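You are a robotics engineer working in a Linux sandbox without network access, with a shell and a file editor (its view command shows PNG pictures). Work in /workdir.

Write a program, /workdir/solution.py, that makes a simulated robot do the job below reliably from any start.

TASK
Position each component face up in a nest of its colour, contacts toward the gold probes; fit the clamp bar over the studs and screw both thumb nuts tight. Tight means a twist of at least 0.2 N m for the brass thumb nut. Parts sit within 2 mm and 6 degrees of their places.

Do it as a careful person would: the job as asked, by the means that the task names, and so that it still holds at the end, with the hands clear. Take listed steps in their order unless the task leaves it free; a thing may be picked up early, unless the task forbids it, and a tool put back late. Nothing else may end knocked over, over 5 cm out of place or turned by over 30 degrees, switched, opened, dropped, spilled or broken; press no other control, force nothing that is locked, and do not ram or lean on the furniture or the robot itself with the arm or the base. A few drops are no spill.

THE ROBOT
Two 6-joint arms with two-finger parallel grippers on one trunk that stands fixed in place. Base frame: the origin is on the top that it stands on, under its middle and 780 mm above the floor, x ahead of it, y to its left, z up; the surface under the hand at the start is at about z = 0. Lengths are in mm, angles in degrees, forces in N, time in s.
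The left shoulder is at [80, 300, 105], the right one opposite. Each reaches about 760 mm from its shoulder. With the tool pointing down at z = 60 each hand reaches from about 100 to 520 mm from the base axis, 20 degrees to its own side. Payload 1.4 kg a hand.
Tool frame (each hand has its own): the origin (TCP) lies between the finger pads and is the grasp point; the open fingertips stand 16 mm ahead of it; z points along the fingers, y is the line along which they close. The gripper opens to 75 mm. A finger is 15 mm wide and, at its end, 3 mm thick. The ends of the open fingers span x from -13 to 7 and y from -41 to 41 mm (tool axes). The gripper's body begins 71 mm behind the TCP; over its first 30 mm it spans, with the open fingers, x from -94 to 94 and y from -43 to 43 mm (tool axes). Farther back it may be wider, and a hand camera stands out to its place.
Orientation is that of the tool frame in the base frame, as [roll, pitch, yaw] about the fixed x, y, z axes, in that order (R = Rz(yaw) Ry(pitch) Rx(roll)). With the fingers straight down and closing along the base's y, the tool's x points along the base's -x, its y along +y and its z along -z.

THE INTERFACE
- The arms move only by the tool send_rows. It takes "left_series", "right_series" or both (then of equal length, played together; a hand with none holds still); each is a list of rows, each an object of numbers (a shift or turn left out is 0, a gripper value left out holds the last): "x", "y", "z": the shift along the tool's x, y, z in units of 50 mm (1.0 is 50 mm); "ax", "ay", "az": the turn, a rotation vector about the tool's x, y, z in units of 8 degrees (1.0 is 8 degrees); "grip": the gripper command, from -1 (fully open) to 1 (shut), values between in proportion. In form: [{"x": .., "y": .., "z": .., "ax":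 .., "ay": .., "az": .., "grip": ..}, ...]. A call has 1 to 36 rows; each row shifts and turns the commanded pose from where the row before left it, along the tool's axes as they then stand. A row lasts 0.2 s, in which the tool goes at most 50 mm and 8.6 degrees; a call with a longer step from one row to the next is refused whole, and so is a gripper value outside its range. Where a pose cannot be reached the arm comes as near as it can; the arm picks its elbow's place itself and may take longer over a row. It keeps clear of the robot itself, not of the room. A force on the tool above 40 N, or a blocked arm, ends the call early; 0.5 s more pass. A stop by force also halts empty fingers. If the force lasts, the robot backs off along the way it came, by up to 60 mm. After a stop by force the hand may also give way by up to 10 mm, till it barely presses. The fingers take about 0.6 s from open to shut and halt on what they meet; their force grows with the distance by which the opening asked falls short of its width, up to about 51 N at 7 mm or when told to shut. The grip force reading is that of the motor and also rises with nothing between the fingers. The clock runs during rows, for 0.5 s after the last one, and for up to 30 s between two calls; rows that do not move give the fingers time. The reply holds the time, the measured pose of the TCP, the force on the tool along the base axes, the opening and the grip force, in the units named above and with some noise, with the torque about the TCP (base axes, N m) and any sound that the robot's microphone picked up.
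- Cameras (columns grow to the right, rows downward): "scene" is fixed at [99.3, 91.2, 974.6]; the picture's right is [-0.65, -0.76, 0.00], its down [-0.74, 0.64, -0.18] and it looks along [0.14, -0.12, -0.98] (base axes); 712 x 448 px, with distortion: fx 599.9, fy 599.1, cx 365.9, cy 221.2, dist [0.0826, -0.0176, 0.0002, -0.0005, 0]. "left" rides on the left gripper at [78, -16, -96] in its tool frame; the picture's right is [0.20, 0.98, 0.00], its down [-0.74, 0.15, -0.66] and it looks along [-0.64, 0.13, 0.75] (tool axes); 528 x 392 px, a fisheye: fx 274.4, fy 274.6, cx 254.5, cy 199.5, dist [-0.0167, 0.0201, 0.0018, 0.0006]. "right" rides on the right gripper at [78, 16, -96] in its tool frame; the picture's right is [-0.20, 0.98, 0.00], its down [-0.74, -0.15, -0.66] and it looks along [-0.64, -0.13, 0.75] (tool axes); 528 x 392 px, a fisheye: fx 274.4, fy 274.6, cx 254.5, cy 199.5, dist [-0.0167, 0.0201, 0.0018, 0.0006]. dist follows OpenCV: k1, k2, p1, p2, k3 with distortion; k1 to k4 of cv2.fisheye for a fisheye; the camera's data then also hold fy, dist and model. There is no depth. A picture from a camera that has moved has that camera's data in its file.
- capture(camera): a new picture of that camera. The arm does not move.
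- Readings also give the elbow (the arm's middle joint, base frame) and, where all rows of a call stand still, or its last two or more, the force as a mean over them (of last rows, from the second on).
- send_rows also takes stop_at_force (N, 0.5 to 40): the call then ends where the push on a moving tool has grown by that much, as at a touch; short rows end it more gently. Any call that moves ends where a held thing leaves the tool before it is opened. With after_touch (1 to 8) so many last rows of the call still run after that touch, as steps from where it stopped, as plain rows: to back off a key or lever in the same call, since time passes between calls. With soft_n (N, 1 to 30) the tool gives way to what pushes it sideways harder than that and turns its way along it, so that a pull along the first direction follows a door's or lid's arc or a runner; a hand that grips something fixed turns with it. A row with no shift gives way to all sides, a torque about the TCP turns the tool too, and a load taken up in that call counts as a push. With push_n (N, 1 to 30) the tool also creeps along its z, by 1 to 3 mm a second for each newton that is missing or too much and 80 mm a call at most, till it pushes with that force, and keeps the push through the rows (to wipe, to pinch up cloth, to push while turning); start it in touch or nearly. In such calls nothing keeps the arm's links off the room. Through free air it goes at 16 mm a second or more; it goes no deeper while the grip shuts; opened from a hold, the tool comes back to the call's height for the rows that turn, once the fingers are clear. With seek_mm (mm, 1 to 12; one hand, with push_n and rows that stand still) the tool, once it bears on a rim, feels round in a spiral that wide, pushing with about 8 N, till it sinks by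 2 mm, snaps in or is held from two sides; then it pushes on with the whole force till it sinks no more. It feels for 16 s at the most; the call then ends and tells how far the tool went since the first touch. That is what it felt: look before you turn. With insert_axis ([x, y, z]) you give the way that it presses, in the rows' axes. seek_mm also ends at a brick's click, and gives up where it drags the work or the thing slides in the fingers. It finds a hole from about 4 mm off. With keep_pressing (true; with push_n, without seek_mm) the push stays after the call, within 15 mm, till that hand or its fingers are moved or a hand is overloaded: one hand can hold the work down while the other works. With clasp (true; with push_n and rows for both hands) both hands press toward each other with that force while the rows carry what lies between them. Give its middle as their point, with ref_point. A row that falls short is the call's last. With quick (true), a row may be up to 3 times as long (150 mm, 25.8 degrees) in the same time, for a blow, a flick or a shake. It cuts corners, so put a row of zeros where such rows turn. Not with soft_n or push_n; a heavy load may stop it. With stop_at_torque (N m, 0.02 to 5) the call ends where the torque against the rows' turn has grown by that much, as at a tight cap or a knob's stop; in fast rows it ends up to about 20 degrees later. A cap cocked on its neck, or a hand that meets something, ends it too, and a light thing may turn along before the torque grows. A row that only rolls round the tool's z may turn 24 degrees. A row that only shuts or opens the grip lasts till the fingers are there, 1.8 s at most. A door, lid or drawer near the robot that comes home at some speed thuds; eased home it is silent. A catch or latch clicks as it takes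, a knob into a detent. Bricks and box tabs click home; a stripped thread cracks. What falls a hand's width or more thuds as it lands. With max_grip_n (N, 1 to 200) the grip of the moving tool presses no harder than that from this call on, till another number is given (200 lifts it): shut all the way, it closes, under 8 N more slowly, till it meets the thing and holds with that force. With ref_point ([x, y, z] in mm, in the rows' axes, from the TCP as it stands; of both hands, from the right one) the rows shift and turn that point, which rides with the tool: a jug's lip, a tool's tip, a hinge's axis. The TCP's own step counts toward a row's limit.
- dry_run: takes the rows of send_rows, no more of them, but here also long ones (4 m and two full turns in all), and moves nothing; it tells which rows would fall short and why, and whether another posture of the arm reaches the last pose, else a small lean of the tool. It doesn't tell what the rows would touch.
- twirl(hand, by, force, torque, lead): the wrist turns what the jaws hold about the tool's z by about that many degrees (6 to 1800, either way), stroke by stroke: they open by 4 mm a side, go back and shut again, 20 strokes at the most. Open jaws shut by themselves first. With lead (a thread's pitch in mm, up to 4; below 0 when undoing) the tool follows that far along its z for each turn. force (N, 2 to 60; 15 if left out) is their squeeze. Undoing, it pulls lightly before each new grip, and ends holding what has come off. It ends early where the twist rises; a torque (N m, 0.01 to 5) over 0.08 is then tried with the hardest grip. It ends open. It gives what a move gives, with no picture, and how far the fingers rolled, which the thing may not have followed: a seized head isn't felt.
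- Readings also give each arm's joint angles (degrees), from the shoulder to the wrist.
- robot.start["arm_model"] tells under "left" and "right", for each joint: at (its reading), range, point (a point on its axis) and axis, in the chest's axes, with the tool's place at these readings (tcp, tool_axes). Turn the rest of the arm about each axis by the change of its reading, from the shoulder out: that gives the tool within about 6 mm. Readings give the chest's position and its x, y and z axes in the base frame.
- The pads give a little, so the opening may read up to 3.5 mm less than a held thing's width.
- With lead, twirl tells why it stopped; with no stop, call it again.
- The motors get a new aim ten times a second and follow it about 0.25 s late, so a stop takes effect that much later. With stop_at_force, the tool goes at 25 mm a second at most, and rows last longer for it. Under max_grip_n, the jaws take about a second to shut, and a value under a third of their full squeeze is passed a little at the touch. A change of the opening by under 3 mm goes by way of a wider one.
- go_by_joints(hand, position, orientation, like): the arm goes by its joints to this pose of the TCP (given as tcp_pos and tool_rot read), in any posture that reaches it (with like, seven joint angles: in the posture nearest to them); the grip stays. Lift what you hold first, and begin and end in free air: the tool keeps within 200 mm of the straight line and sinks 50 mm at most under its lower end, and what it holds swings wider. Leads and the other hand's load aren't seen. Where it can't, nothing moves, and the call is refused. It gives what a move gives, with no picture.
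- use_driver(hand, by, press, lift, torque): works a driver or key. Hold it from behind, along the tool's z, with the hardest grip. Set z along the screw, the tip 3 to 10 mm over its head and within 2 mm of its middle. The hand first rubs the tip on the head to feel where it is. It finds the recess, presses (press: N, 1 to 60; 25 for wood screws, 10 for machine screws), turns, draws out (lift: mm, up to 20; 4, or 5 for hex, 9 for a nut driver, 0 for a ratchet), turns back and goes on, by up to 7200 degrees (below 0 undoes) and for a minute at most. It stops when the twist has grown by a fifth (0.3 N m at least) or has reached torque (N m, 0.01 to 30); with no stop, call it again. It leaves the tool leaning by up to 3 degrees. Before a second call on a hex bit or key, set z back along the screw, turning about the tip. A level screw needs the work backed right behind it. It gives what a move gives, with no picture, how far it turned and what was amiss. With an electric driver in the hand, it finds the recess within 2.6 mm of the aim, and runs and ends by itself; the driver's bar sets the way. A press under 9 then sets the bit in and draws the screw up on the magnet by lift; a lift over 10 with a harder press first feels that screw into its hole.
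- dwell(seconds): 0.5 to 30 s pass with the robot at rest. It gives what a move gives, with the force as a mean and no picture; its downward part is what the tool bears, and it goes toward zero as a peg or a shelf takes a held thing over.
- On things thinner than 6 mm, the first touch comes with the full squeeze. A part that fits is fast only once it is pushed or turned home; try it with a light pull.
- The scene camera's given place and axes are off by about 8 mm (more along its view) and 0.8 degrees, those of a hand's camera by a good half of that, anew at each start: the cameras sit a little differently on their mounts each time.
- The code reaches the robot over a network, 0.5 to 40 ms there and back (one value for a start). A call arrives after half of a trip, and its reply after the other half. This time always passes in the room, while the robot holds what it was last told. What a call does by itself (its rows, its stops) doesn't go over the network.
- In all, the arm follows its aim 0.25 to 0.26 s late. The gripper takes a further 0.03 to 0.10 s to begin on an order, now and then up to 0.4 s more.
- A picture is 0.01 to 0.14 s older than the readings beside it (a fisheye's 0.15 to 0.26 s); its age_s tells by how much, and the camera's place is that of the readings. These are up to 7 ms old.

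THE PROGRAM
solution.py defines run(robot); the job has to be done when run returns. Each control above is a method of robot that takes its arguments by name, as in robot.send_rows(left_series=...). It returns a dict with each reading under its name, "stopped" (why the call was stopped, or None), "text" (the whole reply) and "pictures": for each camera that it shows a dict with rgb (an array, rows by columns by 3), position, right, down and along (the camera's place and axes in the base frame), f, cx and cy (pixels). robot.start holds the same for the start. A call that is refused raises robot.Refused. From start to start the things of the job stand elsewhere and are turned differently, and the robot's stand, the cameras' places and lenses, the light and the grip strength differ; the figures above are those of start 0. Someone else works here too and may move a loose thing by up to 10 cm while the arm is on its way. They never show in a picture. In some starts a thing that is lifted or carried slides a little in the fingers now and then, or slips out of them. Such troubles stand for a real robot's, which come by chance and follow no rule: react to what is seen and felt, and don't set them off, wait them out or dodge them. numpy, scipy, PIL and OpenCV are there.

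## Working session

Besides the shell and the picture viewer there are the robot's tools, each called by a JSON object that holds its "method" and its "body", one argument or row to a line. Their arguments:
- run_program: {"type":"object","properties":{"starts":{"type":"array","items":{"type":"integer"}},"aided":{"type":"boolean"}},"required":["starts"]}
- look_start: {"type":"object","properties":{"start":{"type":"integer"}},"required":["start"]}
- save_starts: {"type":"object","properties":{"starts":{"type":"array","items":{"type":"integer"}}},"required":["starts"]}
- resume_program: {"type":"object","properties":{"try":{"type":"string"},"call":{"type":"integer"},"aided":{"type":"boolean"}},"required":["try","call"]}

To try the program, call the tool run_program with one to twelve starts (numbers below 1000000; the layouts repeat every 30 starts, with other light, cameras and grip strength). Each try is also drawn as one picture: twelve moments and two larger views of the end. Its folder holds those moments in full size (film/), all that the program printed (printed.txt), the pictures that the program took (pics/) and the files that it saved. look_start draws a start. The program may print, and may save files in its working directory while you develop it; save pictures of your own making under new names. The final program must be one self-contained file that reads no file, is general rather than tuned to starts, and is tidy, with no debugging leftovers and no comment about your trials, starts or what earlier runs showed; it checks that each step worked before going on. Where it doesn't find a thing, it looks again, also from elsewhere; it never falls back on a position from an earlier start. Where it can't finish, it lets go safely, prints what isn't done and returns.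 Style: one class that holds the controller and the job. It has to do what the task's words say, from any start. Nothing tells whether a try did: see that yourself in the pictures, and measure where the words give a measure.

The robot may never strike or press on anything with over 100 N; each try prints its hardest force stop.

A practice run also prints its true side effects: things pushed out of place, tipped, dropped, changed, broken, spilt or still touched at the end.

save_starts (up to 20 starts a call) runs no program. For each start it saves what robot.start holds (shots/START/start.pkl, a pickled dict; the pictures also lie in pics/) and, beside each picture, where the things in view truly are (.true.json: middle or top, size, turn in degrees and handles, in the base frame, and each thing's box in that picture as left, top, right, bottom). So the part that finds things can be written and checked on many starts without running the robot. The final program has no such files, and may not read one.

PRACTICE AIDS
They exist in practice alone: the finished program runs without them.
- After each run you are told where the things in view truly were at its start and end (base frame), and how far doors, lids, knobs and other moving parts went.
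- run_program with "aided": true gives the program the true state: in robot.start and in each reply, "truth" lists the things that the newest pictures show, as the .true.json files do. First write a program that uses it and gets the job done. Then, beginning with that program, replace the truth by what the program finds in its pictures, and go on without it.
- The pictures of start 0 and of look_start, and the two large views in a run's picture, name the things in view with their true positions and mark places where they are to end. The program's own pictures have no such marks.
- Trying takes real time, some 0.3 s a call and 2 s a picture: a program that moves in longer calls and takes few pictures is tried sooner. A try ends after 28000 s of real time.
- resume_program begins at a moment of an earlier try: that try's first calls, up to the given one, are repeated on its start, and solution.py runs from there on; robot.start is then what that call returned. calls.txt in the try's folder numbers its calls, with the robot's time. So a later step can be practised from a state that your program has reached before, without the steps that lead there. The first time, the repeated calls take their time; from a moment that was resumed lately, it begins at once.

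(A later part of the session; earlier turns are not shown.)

View /workdir/dev/v.png

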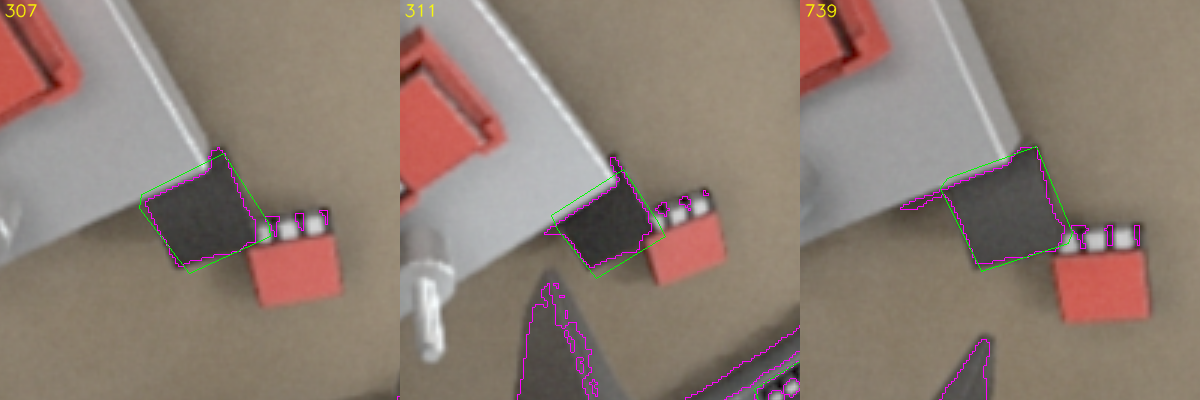

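```bash
cd /workdir && wc -l src/*.py solution.py && cat src/b_parts.py
```

```text
   454 src/a_base.py
   317 src/b_parts.py
   113 src/c_arm.py
   958 src/d_job.py
  1734 solution.py
  3576 total


# ---------------------------------------------------------------------------------- parts

def hull_points(kind):
    """Points whose convex hull is the part."""
    if kind != "nut":
        return corners(SIZE[kind])
    return np.concatenate([circle(16) * r + z * UP for r, z in HUB + HEAD])


def at_rest(view, kind, frame):
    """A loose part's fitted pose, made level if it nearly is, and drawn nearer if it is in the table.

    So is any component, whose label looks a little smaller than it is.
    """
    frame = pose(*frame[:3, 3], rz=yaw_of(frame)) if tilt_of(frame) < 4 else frame
    sight = view.pose[:3, 3] - frame[:3, 3]
    sunk = max(2.2 * (kind == "component"), -5.0 - apply(frame, hull_points(kind))[:, 2].min())
    return pose(*sight * sunk / sight[2]) @ frame


def pixels_within(view, rim, share):
    """The pixels inside a rim of world points, or None if less than a share of them show the room."""
    hull = cv2.convexHull(np.round(pixels(view, rim)).astype(np.int32))
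    spots = np.argwhere(cv2.fillConvexPoly(np.zeros_like(view.free), hull, 1) & view.free)[:, ::-1]
    return spots if len(spots) > max(80, share * cv2.contourArea(hull)) else None


def component_pattern(points, blur, eye):
    """The shapes that make up a component's top at these points, each with a colour of its own.

    They are the body, the contacts, the label with its shading, and what lies beyond three sides.
    """
    def band(axis, low, high, wall=0.0, depth=0.0):
        slope = eye[axis] / eye[2]
        low, high = low + min(slope, 0) * wall, high + max(slope, 0) * wall
        at = points[:, axis] - slope * depth
        return (erf((at - low) / blur[:, axis]) - erf((at - high) / blur[:, axis])) / 2

    length, width, height = SIZE["component"]
    x, y = points.T / width
    label = band(0, *LABEL[:2]) * band(1, -LABEL[2], LABEL[2])
    contacts = band(0, *CONTACT[:2]) * sum(band(1, at - CONTACT[2], at + CONTACT[2])
                                           for at in (-CONTACT_PITCH, 0, CONTACT_PITCH))
    along = band(0, -length, length, height, LABEL_TOP - height)
    across = band(1, -width, width, height, LABEL_TOP - height)
    shapes = [np.ones(len(x)), contacts, contacts * y]
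    shapes += [label * x ** i * y ** j for i in range(3) for j in range(5 - 2 * i)]
    for beyond, way in ((1 - across) * (y < 0), x), ((1 - across) * (y > 0), x), (across * (1 - along) * (x > 0), y):
        shapes += [beyond, beyond * way, beyond * way ** 2]
    return np.transpose(shapes)


def component_match(view, around, blur):
    """A function that tells how the pixels near a pose differ from a component at some pose.

    Glints and edges in what lies beyond the component count only up to a limit.
    """
    length, width, _ = SIZE["component"] + blur + 0.5
    rim = [[x, y, LABEL_TOP] for x in (CONTACT[0] + 1.8, length) for y in (-width, width)]
    spots = pixels_within(view, apply(around, rim), 0.6)
    if spots is None:
        return None
    columns, rows = spots.T
    light = cv2.GaussianBlur(view.light, (0, 0), np.sqrt(blur ** 2 - LENS_BLUR ** 2) + 0.01)[rows, columns]
    top = pose(z=LABEL_TOP)
    sight, beside, below = (rays(view, spots + step) for step in ((0, 0), (1, 0), (0, 1)))
    here, beside, below = (on_plane(view, lines, around @ top) for lines in (sight, beside, below))
    widths = np.hypot(beside - here, below - here) * blur * np.sqrt(2)
    eye = apply(inv(around @ top), view.pose[:3, 3])
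    limit = np.where(np.abs(here).max(1, keepdims=True) > SIZE["component"][1], blur ** 2 / 2, np.inf)

    def match(frame):
        pattern = component_pattern(on_plane(view, sight, frame @ top), widths, eye)
        colours = np.linalg.solve(pattern.T @ pattern + 1e-3 * np.eye(pattern.shape[1]), pattern.T @ light)
        return np.clip((light - pattern @ colours) / np.sqrt(light.var(0).mean() + 1e-9), -limit, limit).ravel()

    return match


def contact_colours(view, frame, shifts=(0, 0, 0)):
    """The colours of a component's contacts and of the gaps between them, for each shift of its pose."""
    points = apply(frame, [[np.mean(CONTACT[:2]), y * CONTACT_PITCH, LABEL_TOP] for y in (-1, 0, 1, -0.5, 0.5)])
    return np.split(sample(view.rgb, pixels(view, np.expand_dims(shifts, -2) + points)), [3], -2)


def contact_contrast(view, frame, shifts=(0, 0, 0)):
    """How much whiter the dullest of a component's contacts shows than the gaps between them."""
    contacts, gaps = contact_colours(view, frame, shifts)
    return contacts.min((-1, -2)) - gaps.min(-1).mean(-1)


def white_on_black(view, frame):
    """Whether a component's contacts show plainly, unlike the gold probes over an empty nest."""
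    contacts, gaps = contact_colours(view, frame)
    return contacts.min() - gaps.max(-1).mean() > 0.18


def bar_outline():
    """The bar's sides and holes, and a little of its ends, which are easily taken for the plate's."""
    size = SIZE["bar"]
    sides = rectangle(size[2] * UP, size, np.linspace(-0.92, 0.92, 24))[48:]
    ends = rectangle(size[2] * UP, size, np.linspace(-0.8, 0.8, 5))[:10]
    holes = [flat_outline(circle(20) * BAR_HOLE + [x, 0, size[2]], -circle(20), unit(np.ones(3)))
             for x in (-STUD_X, STUD_X)]
    return np.concatenate([sides, ends] + holes)


def colour_share(view, spots, colour):
    """How much of each pixel has this colour, with the blur at its edges unmixed."""
    (left, top), (right, bottom) = spots.min(0), spots.max(0) + 1
    light = view.light[top:bottom, left:right]
    mask = colour_mask(view.rgb, colour)[top:bottom, left:right]
    disc = cv2.getStructuringElement(cv2.MORPH_ELLIPSE, (5, 5))
    inner, outer = cv2.erode(mask, disc), cv2.erode(1 - mask, disc)
    own, other = (cv2.GaussianBlur(light * region[..., None], (0, 0), 2)
                  / (cv2.GaussianBlur(region * 1.0, (0, 0), 2)[..., None] + 1e-9) for region in (inner, outer))
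    share = ((light - other) * (own - other)).sum(-1) / (((own - other) ** 2).sum(-1) + 1e-9)
    return np.clip(share, inner, 1 - outer)[spots[:, 1] - top, spots[:, 0] - left]


def covering(view, spots, blur):
    """A function that tells how much of each of these pixels a convex solid at some pose covers."""
    ways = circle(32)[:, :2].T
    reaches = spots @ ways

    def cover(frame, points):
        outside = (reaches - (pixels(view, apply(frame, points)) @ ways).max(0)).max(1)
        return (1 - erf(outside / blur / np.sqrt(2))) / 2

    return cover


def nut_match(view, around, blur):
    """A function that tells how the pixels near a pose differ from a nut at some pose."""
    radius, _, top = SIZE["nut"]
    drums = [np.concatenate([circle(32) * r + z * UP for r, z in rims]) for rims in (HUB, HEAD)]
    rim = apply(around, top * 0.6 * UP) + circle(16) @ view.pose[:3, :3].T * (radius + 6)
    spots = pixels_within(view, rim, 0.3)
    if spots is None:
        return None
    face = pose(z=top * (apply(inv(around), view.pose[:3, 3])[2] > 0))
    seen, cover = colour_share(view, spots, "brass"), covering(view, spots, blur)
    middle = norm(on_plane(view, rays(view, spots), around @ face), axis=1) < 2 * HOLE_RADIUS
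    if middle.any():
        light = view.light[spots[middle, 1], spots[middle, 0]].mean(-1)
        seen[middle] *= np.clip(1.6 * light / (np.percentile(light, 70) + 1e-6) - 0.4, 0, 1)

    def match(frame):
        body = np.maximum(*(cover(frame, drum) for drum in drums))
        return (seen - body * (1 - cover(frame @ face, circle(16) * HOLE_RADIUS))) * 2

    return match


def upturned_match(view, around, blur):
    """A function that tells how the pixels near a pose differ from an upturned component at some pose."""
    spots = pixels_within(view, apply(around, corners(SIZE["upturned"] + [6, 6, 0])), 0.6)
    if spots is None:
        return None
    seen, cover = colour_share(view, spots, "black"), covering(view, spots, blur)
    return lambda frame: (seen - cover(frame, corners(SIZE["upturned"]))) * 2


def fit_part(view, kind, prior, spread):
    """A part's pose near prior, and how well the picture bears it out, from 0 to 1."""
    if kind == "bar":
        return fit_outline(view, lambda frame: bar_outline(), prior, spread)[:2]
    found = prior
    for blur, worth in ((2.5, 100), (LENS_BLUR, 1000), (LENS_BLUR, 1000)):
        match = {"component": component_match, "upturned": upturned_match, "nut": nut_match}[kind](view, found, blur)
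        if match is None:
            return prior, 0.0
        found = refine(match, found, prior, spread, blur / 8, rounds=5, worth=worth)
    if kind == "component" and view.on_hand and contact_contrast(view, found) < 0.02:
        return found, 0.0
    return found, 1 - np.mean(match(found) ** 2)


def best_fit(fits):
    return max(fits, key=lambda fit: fit[1])


def guess_components(view, colour, height):
    """Poses with the label on a patch of its colour, which on the fixture may merge with a nest."""
    guesses, mask, raised = [], colour_mask(view.rgb, colour), height > PLATE[2]
    for blob in blobs(view, colour, height + LABEL_TOP):
        if blob.short < 13 or blob.long > (90 if raised else 36):
            continue
        play = blob.long // 2 - 8 if raised and blob.long > 29 else 0
        middles = plane_grid(play, play, 1.5).reshape(-1, 3) + [*blob.centre, height]
        if play:
            middles = middles[sample(mask, pixels(view, middles[:, None] + circle(8) * 7 + LABEL_TOP * UP)).all(1)]
        turns = [pose(rz=yaw) @ pose(-np.mean(LABEL[:2])) for yaw in range(0, 360, 5) if len(middles)]
        contrast = np.array([contact_contrast(view, turn, middles) for turn in turns])
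        while np.isfinite(contrast).any():
            turn, middle = np.unravel_index(contrast.argmax(), contrast.shape)
            if not play or contrast.max() > 0.05:
                guesses.append(pose(*middles[middle]) @ turns[turn])
            contrast[:, norm(middles - middles[middle], axis=1) < 15] = -np.inf
    return guesses


def guess_bars(view, height):
    """Poses at which two dark spots on plain grey lie as far apart as the bar's holes."""
    grid = plane_grid(300, 550, 1.0) + [300, 150, height + SIZE["bar"][2]]
    spots = pixels(view, grid)
    flat = sample(view.rgb, spots)
    grey = cv2.GaussianBlur(flat.mean(-1), (0, 0), 1.2)
    ring = cv2.circle(np.zeros((17, 17), np.uint8), (8, 8), 8, 1)
    least, most = cv2.erode(grey, ring), cv2.dilate(grey, ring)
    tint = cv2.filter2D(flat, -1, ring / ring.sum())
    depth = (least - grey) / (most + 1e-3) * (tint.min(-1) > 0.72 * tint.max(-1)) * sample(view.free, spots)
    peaks = (depth > 0.12) & (depth == cv2.dilate(depth, np.ones((9, 9))))
    guesses = []
    for a, b in itertools.combinations(grid[peaks], 2):
        if abs(norm(b - a) - 2 * STUD_X) < 9:
            frame = pose(*(a + b)[:2] / 2, height, rz=np.degrees(np.arctan2(b[1] - a[1], b[0] - a[0])))
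            top = sample(view.rgb, pixels(view, apply(frame, plane_grid(64, 12, 4) + 10 * UP)))
            if np.mean(top.min(-1) > 0.72 * top.max(-1)) > 0.9:
                guesses.append(frame)
    return guesses


def guess_parts(view, kind, colour, height):
    """Rough poses of whatever in the picture could be such a part lying at this height."""
    if kind == "component":
        return guess_components(view, colour, height)
    if kind == "bar":
        return guess_bars(view, height)
    return [pose(*blob.centre, height) for blob in blobs(view, colour, height + 0.75 * SIZE[kind][2])
            if 17 < blob.short and blob.long < 45]


def unevenness(view, frame):
    """How far the picture is from showing a smooth top on a nut at this pose; a usual value if edge on."""
    facing = unit(apply(inv(frame), view.pose[:3, 3]))[2]
    if facing < 0.3:
        return 0.025 * (facing > -0.6)
    spots = pixels(view, apply(frame, [circle(24) * radius + SIZE["nut"][2] * UP for radius in (5.5, 7, 8.5, 10)]))
    red = sample(cv2.GaussianBlur(view.rgb[..., 0], (0, 0), 0.7), spots)
    return np.mean(np.abs(np.diff(np.log(red + 0.03), 2, axis=0)) * sample(view.free, spots).all(0))


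def lying_nut(view, guess):
    """The pose and quality of a nut that may stand, be tipped over, or lie on its side or its head."""
    def fit(start, spread=(5, 5, 2, 0.1, 0.1, 0.1)):
        frame, quality = fit_part(view, "nut", guess @ start, spread)
        return frame, quality - unevenness(view, frame)

    found, quality = fit(pose())
    if 0.4 < quality < 0.925:
        others = [fit(pose(z=9, rz=yaw) @ pose(ry=tilt) @ pose(z=-11), (3, 3, 3, 12, 6, 12))
                  for tilt in (47, 90) for yaw in range(0, 360, 60)]
        other, better = best_fit(others + [fit(pose(z=SIZE["nut"][2], ry=180))])
        if better > quality + 0.02:
            return other @ pose(rz=np.degrees(np.arctan2(other[2, 1], other[2, 0]))), better
    return found, quality


def locate(view, kind, guess):
    """The pose of a loose part from a rough guess, and the quality of that fit."""
    if kind == "upturned":
        return best_fit(fit_part(view, kind, guess @ pose(rz=yaw), [5, 5, 1, 1, 1, 15]) for yaw in (0, 30, 60))
    return lying_nut(view, guess) if kind == "nut" else fit_part(view, kind, guess, [5, 5, 3, 8, 8, 10])


def bare_mask(view, ground):
    """The pixels that show nothing but table, whose colour is ground, or plain green mat."""
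    smooth = cv2.GaussianBlur(view.rgb, (0, 0), 1.2) + 0.02
    like_table = (norm(unit(smooth) - unit(ground), axis=-1) < 0.09) & (norm(smooth, axis=-1) > 0.28 * norm(ground))
    hue, saturation, _ = cv2.split(cv2.cvtColor(smooth, cv2.COLOR_RGB2HSV))
    like_mat = (np.abs(hue - 148) < 22) & (np.abs(saturation - 0.3) < 0.15) & (colour_mask(view.rgb, "green") == 0)
    contrast = cv2.morphologyEx(np.log(smooth), cv2.MORPH_GRADIENT, np.ones((3, 3))).max(-1)
    return ((like_table | like_mat) & (contrast < 0.11)).astype(np.uint8) & view.free


def low_mask(view, ground, known):
    """The pixels that show no big thing other than the known solids."""
    things = masked(view, known).free & (1 - bare_mask(view, ground))
    things = cv2.morphologyEx(things, cv2.MORPH_OPEN, cv2.getStructuringElement(cv2.MORPH_ELLIPSE, (7, 7)))
    _, labels, stats, _ = cv2.connectedComponentsWithStats(things)
    things &= stats[labels, cv2.CC_STAT_AREA] > 2500
    return view.free & cv2.erode(1 - things, np.ones((7, 7)))


def wall_angle(view, contour):
    """The yaw along and across which a bin's outline runs, where the picture's border does not cut it."""
    shown = sample(cv2.erode(view.free, np.ones((3, 3))), contour) > 0
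    rim = on_plane(view, rays(view, contour), pose(z=BIN[2]))[shown] @ [1, 1j]
    steps = np.angle(rim[14:] - rim[:-14], deg=True)
    return min(range(90), key=lambda angle: np.abs(wrap(4 * (steps - angle))).clip(max=40).sum())


def bin_solids(view):
    """The bins as boxes, each on the ground that its silhouette covers at both foot and rim.

    What that lacks to a bin's size is added on the camera's side, where shade hides the foot.
    """
    solids = []
    for blob in (each for colour in BIN_COLOURS for each in blobs(view, colour, BIN[2])):
        if blob.short < 45 or blob.long < 80 or blob.fill < 0.45:
            continue
        foot, rim = (cv2.convexHull(on_plane(view, rays(view, blob.contour), pose(z=z)).astype(np.float32))
                     for z in (BIN[2] / 4, BIN[2]))
        area, ground = cv2.intersectConvexConvex(foot, rim)
        if area > 0:
            frame = pose(rz=wall_angle(view, blob.contour))
            ground = ground[:, 0] @ frame[:2, :2]
            sides = np.ptp(ground, 0)
            frame = frame @ pose(*ground.min(0) + sides / 2, rz=90 * (sides[0] < sides[1]))
            size = np.array([max(sides) / 2, min(sides) / 2, BIN[2]])
            lack = np.clip(BIN - size, 0, 11)
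            toward = np.sign(apply(inv(frame), view.pose[:3, 3]))
            solids.append(apply(frame, corners(size + lack) + lack * toward))
    return solids
```

```bash
cd /workdir && sed -n 1,520p src/d_job.py
```

```text
# -------------------------------------------------------------------------------- the job

CLEAR = 74.0                                # fingers and load travel above this height
NEAREST = 155.0                             # and no nearer than this to the arm's base
DRAWN_IN = 190.0                            # this near to its base, an arm swings clear of everything
MOST_LEAN, STEEP_LEAN = 24.0, 36.0          # of the tool near the table; steep to right a fallen part
EDGE_LEAN = 47.0                            # toward the camera, to stand an upturned component on its edge
MOST_LEAD = np.array([7, 7, 10, 2.5, 2.5, 2.5])     # of the commanded pose over a blocked tool
SNUG, TIGHT, FIRM = 0.16, 0.29, 0.4         # twists as read, in N m, with room for the joints' friction
BODY_TOUCH = 0.5                            # a tilting torque, in N m, that no touch at the fingertips gives
LEVELS = (2.0, 19.0, 31.0, 43.0, 55.0)      # at which a loose part may lie: on the table, on the fixture
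ATTEMPTS = 8
SLACKS = (6.0, 8.0, 3.0, 0.0)               # room that the tool must have around a pose, attempt by attempt
# For each kind of part: the height of the fingertips above its underside, the quality of a fit
# that counts as seeing it, how far above its place it meets the guides or studs, and the heights
# above its place below which it is pressed in turn.
GRIP_HEIGHT = {"component": 0.7, "upturned": 0.0, "bar": 2.5, "nut": 7.5}
SURE = {"component": 0.85, "upturned": 0.8, "bar": 0.55, "nut": 0.85}
ENTRY = {"component": GUIDE_TOP - NEST_FLOOR, "bar": STUD_TOP - COLLAR_TOP,
         "nut": STUD_TOP - COLLAR_TOP - SIZE["bar"][2]}
STAGES = {"component": [1.3], "bar": [21.0, 12.0, 2.0], "nut": [10.0]}
FACE = {"component": LABEL_TOP, "nut": 14.0}        # how high on a small part lies what the camera sees


def make_part(kind, name, places, colour=None):
    """A part with the places, in the fixture's frame, of which it is to take one."""
    return Record(kind=kind, name=name, colour=colour, places=places, pose=None)


def lean_limit(tilt):
    """How far the tool may lean in taking up or setting down a part that is tilted so far."""
    return STEEP_LEAN if abs(tilt) > 52 else MOST_LEAN


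class Job:
    """Drives the arms, one at a time, through the whole job."""

    def __init__(self, robot):
        self.robot = robot
        self.reading = robot.start
        self.arms = [make_arm(robot.start, hand) for hand in ("left", "right")]
        self.scene = None                   # the latest view of the scene camera
        self.ground = None                  # the table's colour
        self.fixture = None
        self.seen = None                    # the fixture as the hand that holds a part last saw it
        self.colours = []                   # of the nests
        self.misses = []                    # the tool poses at which a pick or a fit failed
        self.held = None                    # the part in the hand
        self.fitted = []                    # the parts that are in their places
        self.upturned = make_part("upturned", "upturned component", [], "black")    # if one was lost
        self.verdicts = {}                  # whether an arm could go to a tool pose
        self.slack = SLACKS[0]

    # ---- moving

    def read(self, name):
        return self.reading[f"{self.arm.hand}_{name}"]

    def tool(self):
        """The true pose of the tool at work."""
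        return true_pose(posture(self.arm, read_pose(self.reading, self.arm.hand)), self.arm.errors)

    def yaw(self):
        return yaw_of(self.tool() @ pose(ry=180))

    def rows(self, poses, stride, turn=8.4):
        """Rows that lead the commanded pose through these nominal poses."""
        rows, start = [], self.arm.command
        for end in poses:
            whole = unpose(inv(start) @ end)
            count = int(max(norm(whole[:3]) / stride, norm(whole[3:]) / turn)) + 1
            way = [between(start, end, share) for share in np.linspace(0, 1, count + 1)]
            for before, after in zip(way, way[1:]):
                step = unpose(inv(before) @ after) / [50, 50, 50, 8, 8, 8]
                rows.append(dict(zip(("x", "y", "z", "ax", "ay", "az"), step.round(7).tolist())))
            start = end
        return rows

    def play(self, poses, stride=30.0, opening=None, **options):
        """Go through nominal poses and come to rest. Tells whether nothing cut that short."""
        arm = self.arm
        rows = self.rows(list(poses) + [poses[-1]], stride)
        if opening is not None:
            rows[0]["grip"] = float(np.clip(1 - 2 * opening / FULL_OPENING, -1, 1))
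        arm.command, arm.parked = poses[-1], False
        for first in range(0, len(rows), 36):
            self.reading = self.robot.send_rows(**{arm.hand + "_series": rows[first:first + 36]}, **options)
            if self.reading["stopped"] or "out of reach" in self.reading["text"]:
                log("STOP", self.reading["stopped"], [l for l in self.reading["text"].split("\n") if "reach" in l])  # dev
                arm.command = read_pose(self.reading, arm.hand)
                return False
        return True

    def jaws(self, opening, **options):
        self.play([self.arm.command], opening=opening, **options)

    def move(self, goal, **options):
        """Move the tool straight to a true pose."""
        return self.play([nominal_pose(self.arm, goal)], **options)

    def nudge(self, goal, gain=1.0, **options):
        """Shift the commanded pose by what the tool still lacks to a true pose."""
        now, wanted = read_pose(self.reading, self.arm.hand), nominal_pose(self.arm, goal)
        lead = unpose(inv(wanted) @ self.arm.command @ inv(now) @ between(now, wanted, gain))
        return self.play([wanted @ pose(*np.clip(lead, -MOST_LEAD, MOST_LEAD))], **options)

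    def settle(self, goal, within):
        """Work against the joints' friction until the tool stands at a true pose."""
        for _ in range(3):
            miss = unpose(inv(goal) @ self.tool())
            log("   settle", miss)  # dev
            if np.all(np.abs(miss) < within):
                break
            self.nudge(goal, 0.7)

    def hover(self, tool, clear=CLEAR):
        """The pose above a tool pose at which fingers and load are clear, leaning if reach needs it."""
        points = np.concatenate(finger_solids(FULL_OPENING))
        if self.held:
            points = np.r_[points, apply(self.held.in_hand, corners(SIZE[self.held.kind]))]
        outward, across = pose(rz=bearing(self.arm, tool[:3, 3]))[:3, :2].T
        for lean in range(0, 46, 3):
            above = turn_about(tool[:3, 3], across, -lean) @ tool
            above[:3, 3] += outward * max(0.0, NEAREST - distance(self.arm, tool[:3, 3]))
            above[2, 3] += max(0.0, clear - apply(above, points)[:, 2].min())
            if reach_margin(self.arm, above) > 2:
                return above
        raise Trouble("a place is out of reach")

    def keep_step(self):
        """In free air: if the commanded pose has strayed from the tool, set it to where the tool is."""
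        here = read_pose(self.reading, self.arm.hand)
        if norm(unpose(inv(here) @ self.arm.command) / [3, 3, 4, 1, 1, 1]) > 1:
            log("   SYNC", unpose(inv(here) @ self.arm.command))  # dev
            with contextlib.suppress(self.robot.Refused):
                self.reading = self.robot.go_by_joints(hand=self.arm.hand, position=list(self.read("tcp_pos")),
                                                       orientation=list(self.read("tool_rot")))
                self.arm.command = here

    def rise(self):
        """Lift the hand clear of everything."""
        now = self.tool()
        above = self.hover(now)
        if above[2, 3] > now[2, 3] + 4:
            upright = pose(z=min(25.0, above[2, 3] - now[2, 3])) @ now
            way = [upright, above] if reach_margin(self.arm, upright) > 1 else [above]
            self.play([nominal_pose(self.arm, frame) for frame in way], stride=20.0)
        self.keep_step()

    def route(self, goal):
        """Nominal poses along which the joints turn evenly to a true pose; the shoulder makes up for any dip."""
        arm = self.arm
        start, end = (inverse(arm, frame)[0] for frame in (arm.command, nominal_pose(arm, goal)))
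        way = np.linspace(start, end, int(np.abs(end - start).max() / 16) + 2)
        tips = [apply(forward(arm, joints)[0], TIP * UP) for joints in way]
        floor = min(tips[0][2], tips[-1][2])
        way[:, 1] -= np.degrees([max(floor - tip[2], 0.0) / distance(arm, tip) for tip in tips])
        return [forward(arm, joints)[0] for joints in way[1:]]

    def can_go(self, tool, arm=None):
        """Whether an arm keeps clear of the robot on its way down to a true pose, and around it.

        For the arm that is not at work, only what was refused before is ruled out.
        """
        arm = arm or self.arm
        key = (arm.hand, self.slack, tool.round(1).tobytes())
        if arm is self.arm:
            self.verdicts[key] = False
            with contextlib.suppress(Trouble):
                around = [pose(*shift) @ tool for shift in self.slack * (circle(6) - UP / 2)]
                way = self.route(self.hover(tool)) + [nominal_pose(arm, frame) for frame in [tool] + around]
                reply = self.robot.dry_run(**{arm.hand + "_series": self.rows(way, 500, 60)})
                if "fall short" in reply["text"]: log("   dry", reply["text"][-150:])  # dev
                self.verdicts[key] = "fall short" not in reply["text"]
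        return self.verdicts.get(key, True)

    def swing(self, yaw):
        """Draw the arm in and turn it to a bearing, but no farther toward the trunk than it is safe to."""
        base = self.arm.points[0]
        yaw = max(yaw, -50) if base[1] > 0 else min(yaw, 50)
        self.play(self.route(pose(*base[:2], rz=yaw) @ pointing_down(DRAWN_IN, 0, 125)), 45.0)

    def travel(self, tool, clear=CLEAR, opening=FULL_OPENING):
        """Go to the hover pose above a tool pose; an empty hand opens on the way."""
        if self.arm.parked:
            self.swing(bearing(self.arm, tool[:3, 3]))
        self.rise()
        way = self.route(self.hover(tool, clear))
        return self.play(way) if self.held else self.play(way, 45.0, opening)

    def park(self):
        self.rise()
        self.swing(bearing(self.arm, self.tool()[:3, 3]))
        self.swing(75 * np.sign(self.arm.points[0, 1]))
        self.arm.parked = True

    def use(self, arm):
        """Hand the work over to an arm, with the other one out of its way."""
        if arm is not self.arm and not self.arm.parked:
            self.park()
        self.arm = arm
        if not arm.calibrated:
            self.calibrate()

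    # ---- looking

    def look(self):
        """A view of the hand's camera, without the fingers. Pictures lag, so the arm rests first."""
        self.reading = self.robot.dwell(seconds=0.5)
        arm, tool = self.arm, self.tool()
        picture = self.robot.capture(camera=arm.hand)["pictures"][arm.hand]
        view = make_view(picture, tool @ arm.mount, arm.balance)
        return masked(view, [apply(tool, solid) for solid in finger_solids(self.read("gripper_width"))], 2)

    def look_down_on(self, spot, turn=0.0):
        """A view of a spot, from the hand that is best placed for it."""
        self.use(min(self.arms, key=lambda arm: max(distance(arm, spot), 465) - (arm is self.arm)))
        above = pointing_down(min(distance(self.arm, spot) - 20, 450), 0, spot[2], turn)
        self.travel(pose(*self.arm.points[0, :2], rz=bearing(self.arm, spot)) @ above)
        return self.look()

    def look_at_scene(self):
        """Park both arms, take a new view of the scene camera and see where the fixture stands."""
        at_work = self.arm
        for self.arm in sorted(self.arms, key=lambda arm: arm is not at_work):
            if not self.arm.parked:
                self.park()
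        self.arm = at_work
        picture = self.robot.capture(camera="scene")["pictures"]["scene"]
        view = make_view(picture, given_pose(picture))
        spotted = spot_fixture(view, self.fixture, any(part.kind == "bar" for part in self.fitted))
        log("scene", None if spotted is None else unpose(spotted))  # dev
        if spotted is not None and (self.fixture is None or norm(unpose(inv(self.fixture) @ spotted)) > 6):
            self.fixture = spotted
        if self.fixture is None:
            raise Trouble("the fixture was not found")
        self.scene = make_view(picture, view.pose, white_balance(view, self.fixture))
        near_table = pixels(view, plane_grid(80, 250, 10) + [130, 0, 0])
        self.ground = np.median(sample(self.scene.rgb, near_table), (0, 1))
        self.colours = self.colours or nest_colours(self.scene, self.fixture)
        log("bins", [(b.min(0)[:2].round(), b.max(0)[:2].round()) for b in bin_solids(self.scene)])  # dev

    def fit_fixture(self, view, prior, spread, reaches):
        loaded = [np.sort(apply(part.place, corners(SIZE[part.kind])), 0)[[0, -1]] for part in self.fitted]
        return fit_outline(view, lambda frame: fixture_outline(view, frame, self.colours, loaded),
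                           prior, spread, reaches)

    def calibrate(self):
        """Find the errors of the arm at work and its camera's mount from views of the fixture."""
        arm, shots = self.arm, []
        toward = pose(*arm.points[0, :2], rz=bearing(arm, self.fixture[:3, 3]))
        reach = min(distance(arm, self.fixture[:3, 3]), 420.0)
        for short, yaw, sideways, forwards in ((0, 95, 0, 0), (90, 80, 0, 0), (0, 45, 12, 0), (70, 10, 0, -12),
                                               (0, -10, 0, 0), (0, -45, -12, 0), (90, -80, 0, 0), (0, -95, 0, 0)):
            over = toward @ pointing_down(max(reach - short, 170.0), 0, 0, yaw)
            self.travel(over @ pose(35, rx=sideways, ry=forwards), 90.0)
            shots.append((posture(arm, read_pose(self.reading, arm.hand)), self.look()))
        mean = {**shots[0][1].lens, "rgb": np.mean([view.lens["rgb"] for _, view in shots], 0)}
        arm.mount, share = fit_mount(make_view(mean, arm.mount), self.read("gripper_width"))
        log("mount", unpose(arm.mount), share)  # dev
        sightings, balances = [], []
        for stance, view in shots:
            roughs = (align_nests(view, self.fixture @ pose(rz=turn), self.colours) for turn in (-8, 0, 8))
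            found, share, count = max((self.fit_fixture(view, rough, [15, 15, 15, 5, 5, 5], (16, 12, 8, 4, 2))
                                       for rough in roughs), key=lambda fit: fit[2])
            log(" cal", unpose(inv(self.fixture) @ found), share, count)  # dev
            if share > 0.75 and count > 60:
                sightings.append((stance, self.fixture @ inv(found) @ view.pose @ inv(arm.mount)))
                balances.append(white_balance(view, found))
        if len(sightings) < 4:
< truncated lines 274-277 >
...v(b) @ true_pose(a, arm.errors)) for a, b in sightings]).max(0))  # dev
        mark(self, "cal")  # dev

    def seen_fixture(self, view):
        """Where the fixture lies in this view, which makes up for what calibration left over."""
        if self.held:
            view = masked(view, [apply(self.tool() @ self.held.in_hand, corners(SIZE[self.held.kind]))])
        found, share, _ = self.fit_fixture(view, self.fixture, [2.5, 2.5, 2, 0.5, 0.5, 0.5], (10, 5, 3, 2))
        if share < 0.85:
            moved, better, _ = self.fit_fixture(view, self.fixture, [8, 8, 3, 1, 1, 4], (16, 10, 5, 3, 2))
            log("   wide", round(share, 2), round(better, 2))  # dev
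            if better > share + 0.05:
                found, share = moved, better
        log("   fixture", unpose(inv(self.fixture) @ found), round(share, 2), _)  # dev
        if share < 0.6:
            raise Trouble("the fixture is not where it was")
        if norm(unpose(inv(self.fixture) @ found)[[0, 1, 5]]) > 5:
            self.fixture = pose(*found[:2, 3], rz=yaw_of(found))
        return found

    def without_lookalikes(self, view, part):
        """The view without the plate's rim for the bar, and without what else looks like brass for a nut."""
        if part.kind == "bar":
            rim = rectangle(PLATE[2] * UP, PLATE, np.linspace(-1, 1, 7).repeat(2)[1:-1])[:, 0]
            return masked(view, apply(self.fixture, rim).reshape(-1, 2, 3), 6)
        if part.kind != "nut":
            return view
        solids = [corners((NEST[0], 10, 14)) + [x, 29 * np.sign(y), PLATE[2]]
                  for (x, y), colour in zip(NESTS, self.colours) if colour == "yellow"]
        solids += [apply(other.place, hull_points("nut"))
                   for other in self.fitted if other.kind == "nut" and other is not part]
        return masked(view, [apply(self.fixture, solid) for solid in solids], 2)

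    def at_fixture(self, frame, margin=0.0):
        """Whether a pose lies over the fixture's plate or within a margin of it."""
        return np.all(np.abs(apply(inv(self.fixture), frame[:3, 3])[:2]) < PLATE[:2] + margin)

    def visible(self, view, part, hint):
        """The poses of the loose parts like this one in a view of the hand's camera."""
        view, length = self.without_lookalikes(view, part), SIZE[part.kind][0]
        guesses = [hint]
        for height in LEVELS if self.at_fixture(hint, 3 * length) else LEVELS[:1]:
            below = pose(*hint[:2, 3], height, rz=yaw_of(hint))
            guesses += [guess for guess in guess_parts(view, part.kind, part.colour, height) + [below]
                        if height == LEVELS[0] or self.at_fixture(guess, length)]
        fits = [locate(view, part.kind, guess) for guess in guesses if norm((guess - view.pose)[:2, 3]) < 300]
        known, found = [self.fixture @ other.place for other in self.fitted if other.name == part.name], []
        for frame, quality in sorted(fits, key=lambda pair: -pair[1]):
            if quality > 0.5: log("   cand", unpose(frame), round(quality, 2))  # dev
            if part.kind == "component" and self.at_fixture(frame, 13) and not white_on_black(view, frame):
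                continue
            spots = pixels(view, [each[:3, 3] for each in [frame] + known + found])
            if quality > SURE[part.kind] and np.all(norm(spots[1:] - spots[0], axis=1) > 18):
                found.append(at_rest(view, part.kind, frame))
        return found

    def lookouts(self, part):
        """Poses worth a look for a part: where it was last, what the scene shows, then all around."""
        on_fixture = [self.fixture @ pose(x) for x in (-45, 45)]
        if part.pose is not None:
            yield from [part.pose] + (on_fixture if self.at_fixture(part.pose, 30) else [])
        for fresh in (False, True):
            if fresh:
                self.look_at_scene()
            guesses = [fit_part(self.scene, part.kind, guess, [4, 4, 1, 1, 1, 8])
                       for guess in guess_parts(self.scene, part.kind, part.colour, LEVELS[0])
                       if not self.at_fixture(guess)]
            log("  scene guesses", [(g[:2, 3].round().tolist(), round(float(q), 2)) for g, q in guesses])  # dev
            for guess, quality in sorted(guesses, key=lambda pair: -pair[1]):
                if quality > (0.3 if fresh else 0.6):
                    yield guess
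        yield from on_fixture
        for arm, yaw in itertools.product(self.arms, range(75, -51, -25)):
            yield pose(*arm.points[0, :2], rz=yaw * np.sign(arm.points[0, 1])) @ pose(DRAWN_IN + 20, z=100)

    def align_scene(self, part):
        """Make the scene camera agree with the hand's around a loose part that both show."""
        for guess in guess_parts(self.scene, part.kind, part.colour, LEVELS[0]):
            shift = (part.pose - guess)[:2, 3]
            if norm(shift) < 15 and not self.at_fixture(guess):
                self.scene.pose = pose(*shift) @ self.scene.pose
                return

    def could_lie(self, part, frame):
        """Whether a pose is within reach and, as much else is black, near where an upturned part was lost."""
        in_reach = min(distance(arm, frame[:3, 3]) for arm in self.arms) < 520
        return in_reach and (part.kind != "upturned" or norm((frame - part.pose)[:2, 3]) < 160)

    def find(self, part):
        """Look for a loose part of the right kind and colour. Notes its pose and gives a close view, or None."""
        for hint in (each for each in self.lookouts(part) if self.could_lie(part, each)):
            for last in (False, True):
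                spot = hint[:3, 3]
                view = self.look_down_on(spot)
                log("  lookout", spot, self.arm.hand)  # dev
                hint = min((each for each in self.visible(view, part, hint) if self.could_lie(part, each)),
                           key=lambda frame: norm(frame[:3, 3] - spot), default=None)
                if hint is None:
                    break
                if last or norm(hint[:3, 3] - spot) < 40:
                    part.pose = hint
                    self.align_scene(part)
                    return view
        return None

    # ---- planning

    def grasps(self, kind, leans, twists=(0,), shifts=((0, 0),)):
        """The ways to hold a part, each with the tool's pose in the part's frame.

        A twisted grasp or one shifted off centre is for parts that lie too near the robot for any other.
        """
        toward_camera = 15.0 if kind == "bar" else 0.0
        return [Record(yaw=yaw, lean=lean, awkward=abs(twist) * (1 + abs(x) / 7) + abs(x) + abs(y) / 2,
                       dbg=(yaw, lean, twist, x, y),  # dev
                       opening=2 * SIZE[kind][int(yaw % 180 == 0)] + 13 + 0.4 * abs(twist) + 2 * abs(y),
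                       tool=pointing_down(0, 0, GRIP_HEIGHT[kind] + 3 + (kind != "nut") * abs(lean) / 12, yaw + twist)
                       @ pose(toward_camera + x, y, ry=lean) @ pose(z=3 - TIP))
                for yaw in range(0, 360, {"bar": 180, "nut": 30}.get(kind, 90))
                for lean, twist, (x, y) in itertools.product(leans, twists, shifts)]

    def free_places(self, part):
        return [place for place in part.places
                if all(norm((place - other.place)[:3, 3]) > 1 for other in self.fitted)]

    def missed(self, tool):
        """How often work at about this tool pose has failed."""
        return sum(norm(unpose(inv(miss) @ tool)) < 10 for miss in self.misses)

    def finishes(self, part):
        """The arms and grasps with which a part can be fitted, and the free place for each.

        They are upright ones, unless all of those have failed or are out of reach.
        """
        options = []
        for arm, place, grasp in itertools.product(self.arms, self.free_places(part),
                                                   self.grasps(part.kind, (0, -15, 15))):
            tool = self.fixture @ place @ grasp.tool
            if part.kind == "nut" or grasp.yaw % 180 == 0:
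                options.append(Record(arm=arm, place=place, grasp=grasp, tool=tool,
                                      rank=2 * self.missed(tool) + (grasp.lean != 0)))
        for rank in sorted({option.rank for option in options}):
            found = [option for option in options if option.rank == rank]
            for each in found:
                each.margin = min(20, *(reach_margin(each.arm, pose(z=height) @ each.tool)
                                        for height in (0, ENTRY[part.kind] + 10)))
            found = [each for each in found if each.margin > 3 and self.can_go(each.tool, each.arm)]
            if found:
                return found
        raise Trouble("its place is out of reach")

    def risk_from(self, views):
        """A function that tells how cramped the hand would be at a pose; 0 means plenty of room.

        It counts coming near the bins or the fixture, having the view cut off by a bin, standing low
        in room that no view shows free and, weighted by wary, hanging over big things of unknown height.
        """
        fixture = [corners(PLATE), corners((58, 39, COLLAR_TOP))]
        fixture += [corners((5, 5, STUD_TOP)) + [x, 0, 0] for x in (-STUD_X, STUD_X)]
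        fixture += [apply(part.place, hull_points(part.kind)) for part in self.fitted]
        fixture, bins = [apply(self.fixture, solid) for solid in fixture], bin_solids(self.scene)
        low = low_mask(self.scene, self.ground, fixture + bins)
        sights = [(view, bare_mask(view, self.ground) | view.free - masked(view, fixture).free) for view in views]

        def in_doubt(points):
            hidden = np.all([sample(bare, pixels(view, points)) == 0 for view, bare in sights], 0)
            return np.mean(hidden & (points[:, 2] < CLEAR - 6))

        def risk(tool, opening, wary=0.15):
            fingers, rest = (apply(tool, points) for points in hand_points(opening + 5))
            blind = clearance(apply(tool, np.linspace(TIP * UP, UNDERSIDES[-1][0], 12)), bins) < 10
            room = min(clearance(np.r_[fingers, rest], fixture), clearance(np.r_[fingers, rest], bins) - 10)
            overhang = np.mean(sample(low, pixels(self.scene, rest)) == 0)
            self.dbg = round(room), round(float(overhang), 2); self.low = low  # dev
            return in_doubt(fingers) + 2 * in_doubt(rest) + max(0, 6 - room) / 25 + blind / 4 + wary * overhang

        return risk

    def plan(self, part, view):
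        """The best pick: an arm, a grasp, and the finish that suits them if there is one."""
        finishes = self.finishes(part) if part.places else []
        risk, limit, picks = self.risk_from([view, self.scene]), lean_limit(tilt_of(part.pose)), []
        leans = [side * lean for lean in (15, 23, 30, 46, 57, 70, 145, 165) for side in (-1, 1)]
        plain = self.grasps(part.kind, [0, *leans, 180])
        awkward = self.grasps(part.kind, (0, -12, 12, -23, 23), (0, -9, 9, -18, 18, -33, 33),
                              ((0, 0), (0, -13), (0, 13), (-7, 0), (7, 0)))
        steep = self.grasps(part.kind, [STEEP_LEAN] if part.kind == "upturned" else [])
        for grasps, most_lean, least_merit in ((steep, STEEP_LEAN + 2, -25), (plain, limit, -40),
                                               (awkward, limit, -np.inf)):
            for arm, grasp in itertools.product(self.arms, grasps):
                tool = part.pose @ grasp.tool
                if 180 - tilt_of(tool) > most_lean or grasp.opening > FULL_OPENING + 5:
                    continue
                margin = min(reach_margin(arm, tool @ pose(z=-height)) for height in (0, 20))
                if margin < 2.5:
                    continue
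                finish = max((each for each in finishes
                              if each.arm is arm and each.grasp.lean == grasp.lean and not grasp.awkward
                              and (part.kind != "component" or each.grasp.yaw == grasp.yaw)),
                             key=lambda each: each.margin, default=None)
                merit = (min(margin, 12) + (20 + finish.margin / 4 if finish else 0) + 8 * (arm is self.arm)
                         - 150 * risk(tool, grasp.opening) - 30 * self.missed(tool)
                         - abs(grasp.lean) / 3 - grasp.awkward - 60 * abs(tool[2, 1]))
                picks.append(Record(arm=arm, grasp=grasp, finish=finish, finishes=finishes, merit=merit))
                picks[-1].dbg = (arm.hand[0], *grasp.dbg, round(margin), round(float(risk(tool, grasp.opening)), 2), self.dbg, finish and round(finish.margin), round(merit))  # dev
            log("  plan", [p.dbg for p in sorted(picks, key=lambda p: -p.merit)[:4]])  # dev
            for pick in sorted(picks, key=lambda each: -each.merit):
                if pick.merit > least_merit and self.can_go(part.pose @ pick.grasp.tool, pick.arm):
                    log("  chosen", pick.dbg)  # dev
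                    return pick
        raise Trouble("it lies where no hand can take it")

    def footprint(self, part, frame, margin=13):
        """Points of the table that a part put down at this pose needs free, with the fingers."""
        return apply(frame, plane_grid(*SIZE[part.kind][:2] + margin, 3))

    def resting_tool(self, part, spot):
        """The tool pose that sets the held part down at a spot, as level as the tool may lean, or on its edge."""
        tool = spot @ inv(part.in_hand)
        lean = np.degrees(np.arctan2(-tool[2, 0], -tool[2, 2]))
        on_edge = part.kind == "upturned" and abs(lean + STEEP_LEAN) < 1
        wanted = EDGE_LEAN if on_edge else np.clip(lean, -lean_limit(lean), lean_limit(lean))
        tool = turn_about(spot[:3, 3], tool[:3, 1], lean - wanted) @ tool
        return pose(z=-apply(tool @ part.in_hand, hull_points(part.kind))[:, 2].min()) @ tool

    def free_spots(self, part, finishes):
        """Bare places for the held part, well apart, from which it can be taken for one of the finishes."""
        def roomy(tool):
            return risk(tool, 2 * SIZE[part.kind][1] + 13, wary) < 0.12

        bare, risk = bare_mask(self.scene, self.ground), self.risk_from([self.scene])
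        middle = (self.tool()[:2, 3] + self.fixture[:2, 3] + [200, 0]) / 3
        grid = sorted((xy for xy in itertools.product(range(130, 400, 15), range(-240, 560, 15))
                       if min(distance(arm, xy) for arm in self.arms) > NEAREST + 15),
                      key=lambda xy: norm(xy - middle))
        given = []
        for (wary, room), (x, y) in itertools.product(((10, 22), (10, 15), (0.8, 15), (0.2, 15)), grid):
            if any(norm(other[:2, 3] - [x, y]) < 40 for other in given):
                continue
            choices = []
            for yaw in range(0, 360, 15 if part.kind == "bar" else 30):
                spot = pose(x, y, rz=yaw)
                if not sample(bare, pixels(self.scene, self.footprint(part, spot, room))).all():
                    continue
```

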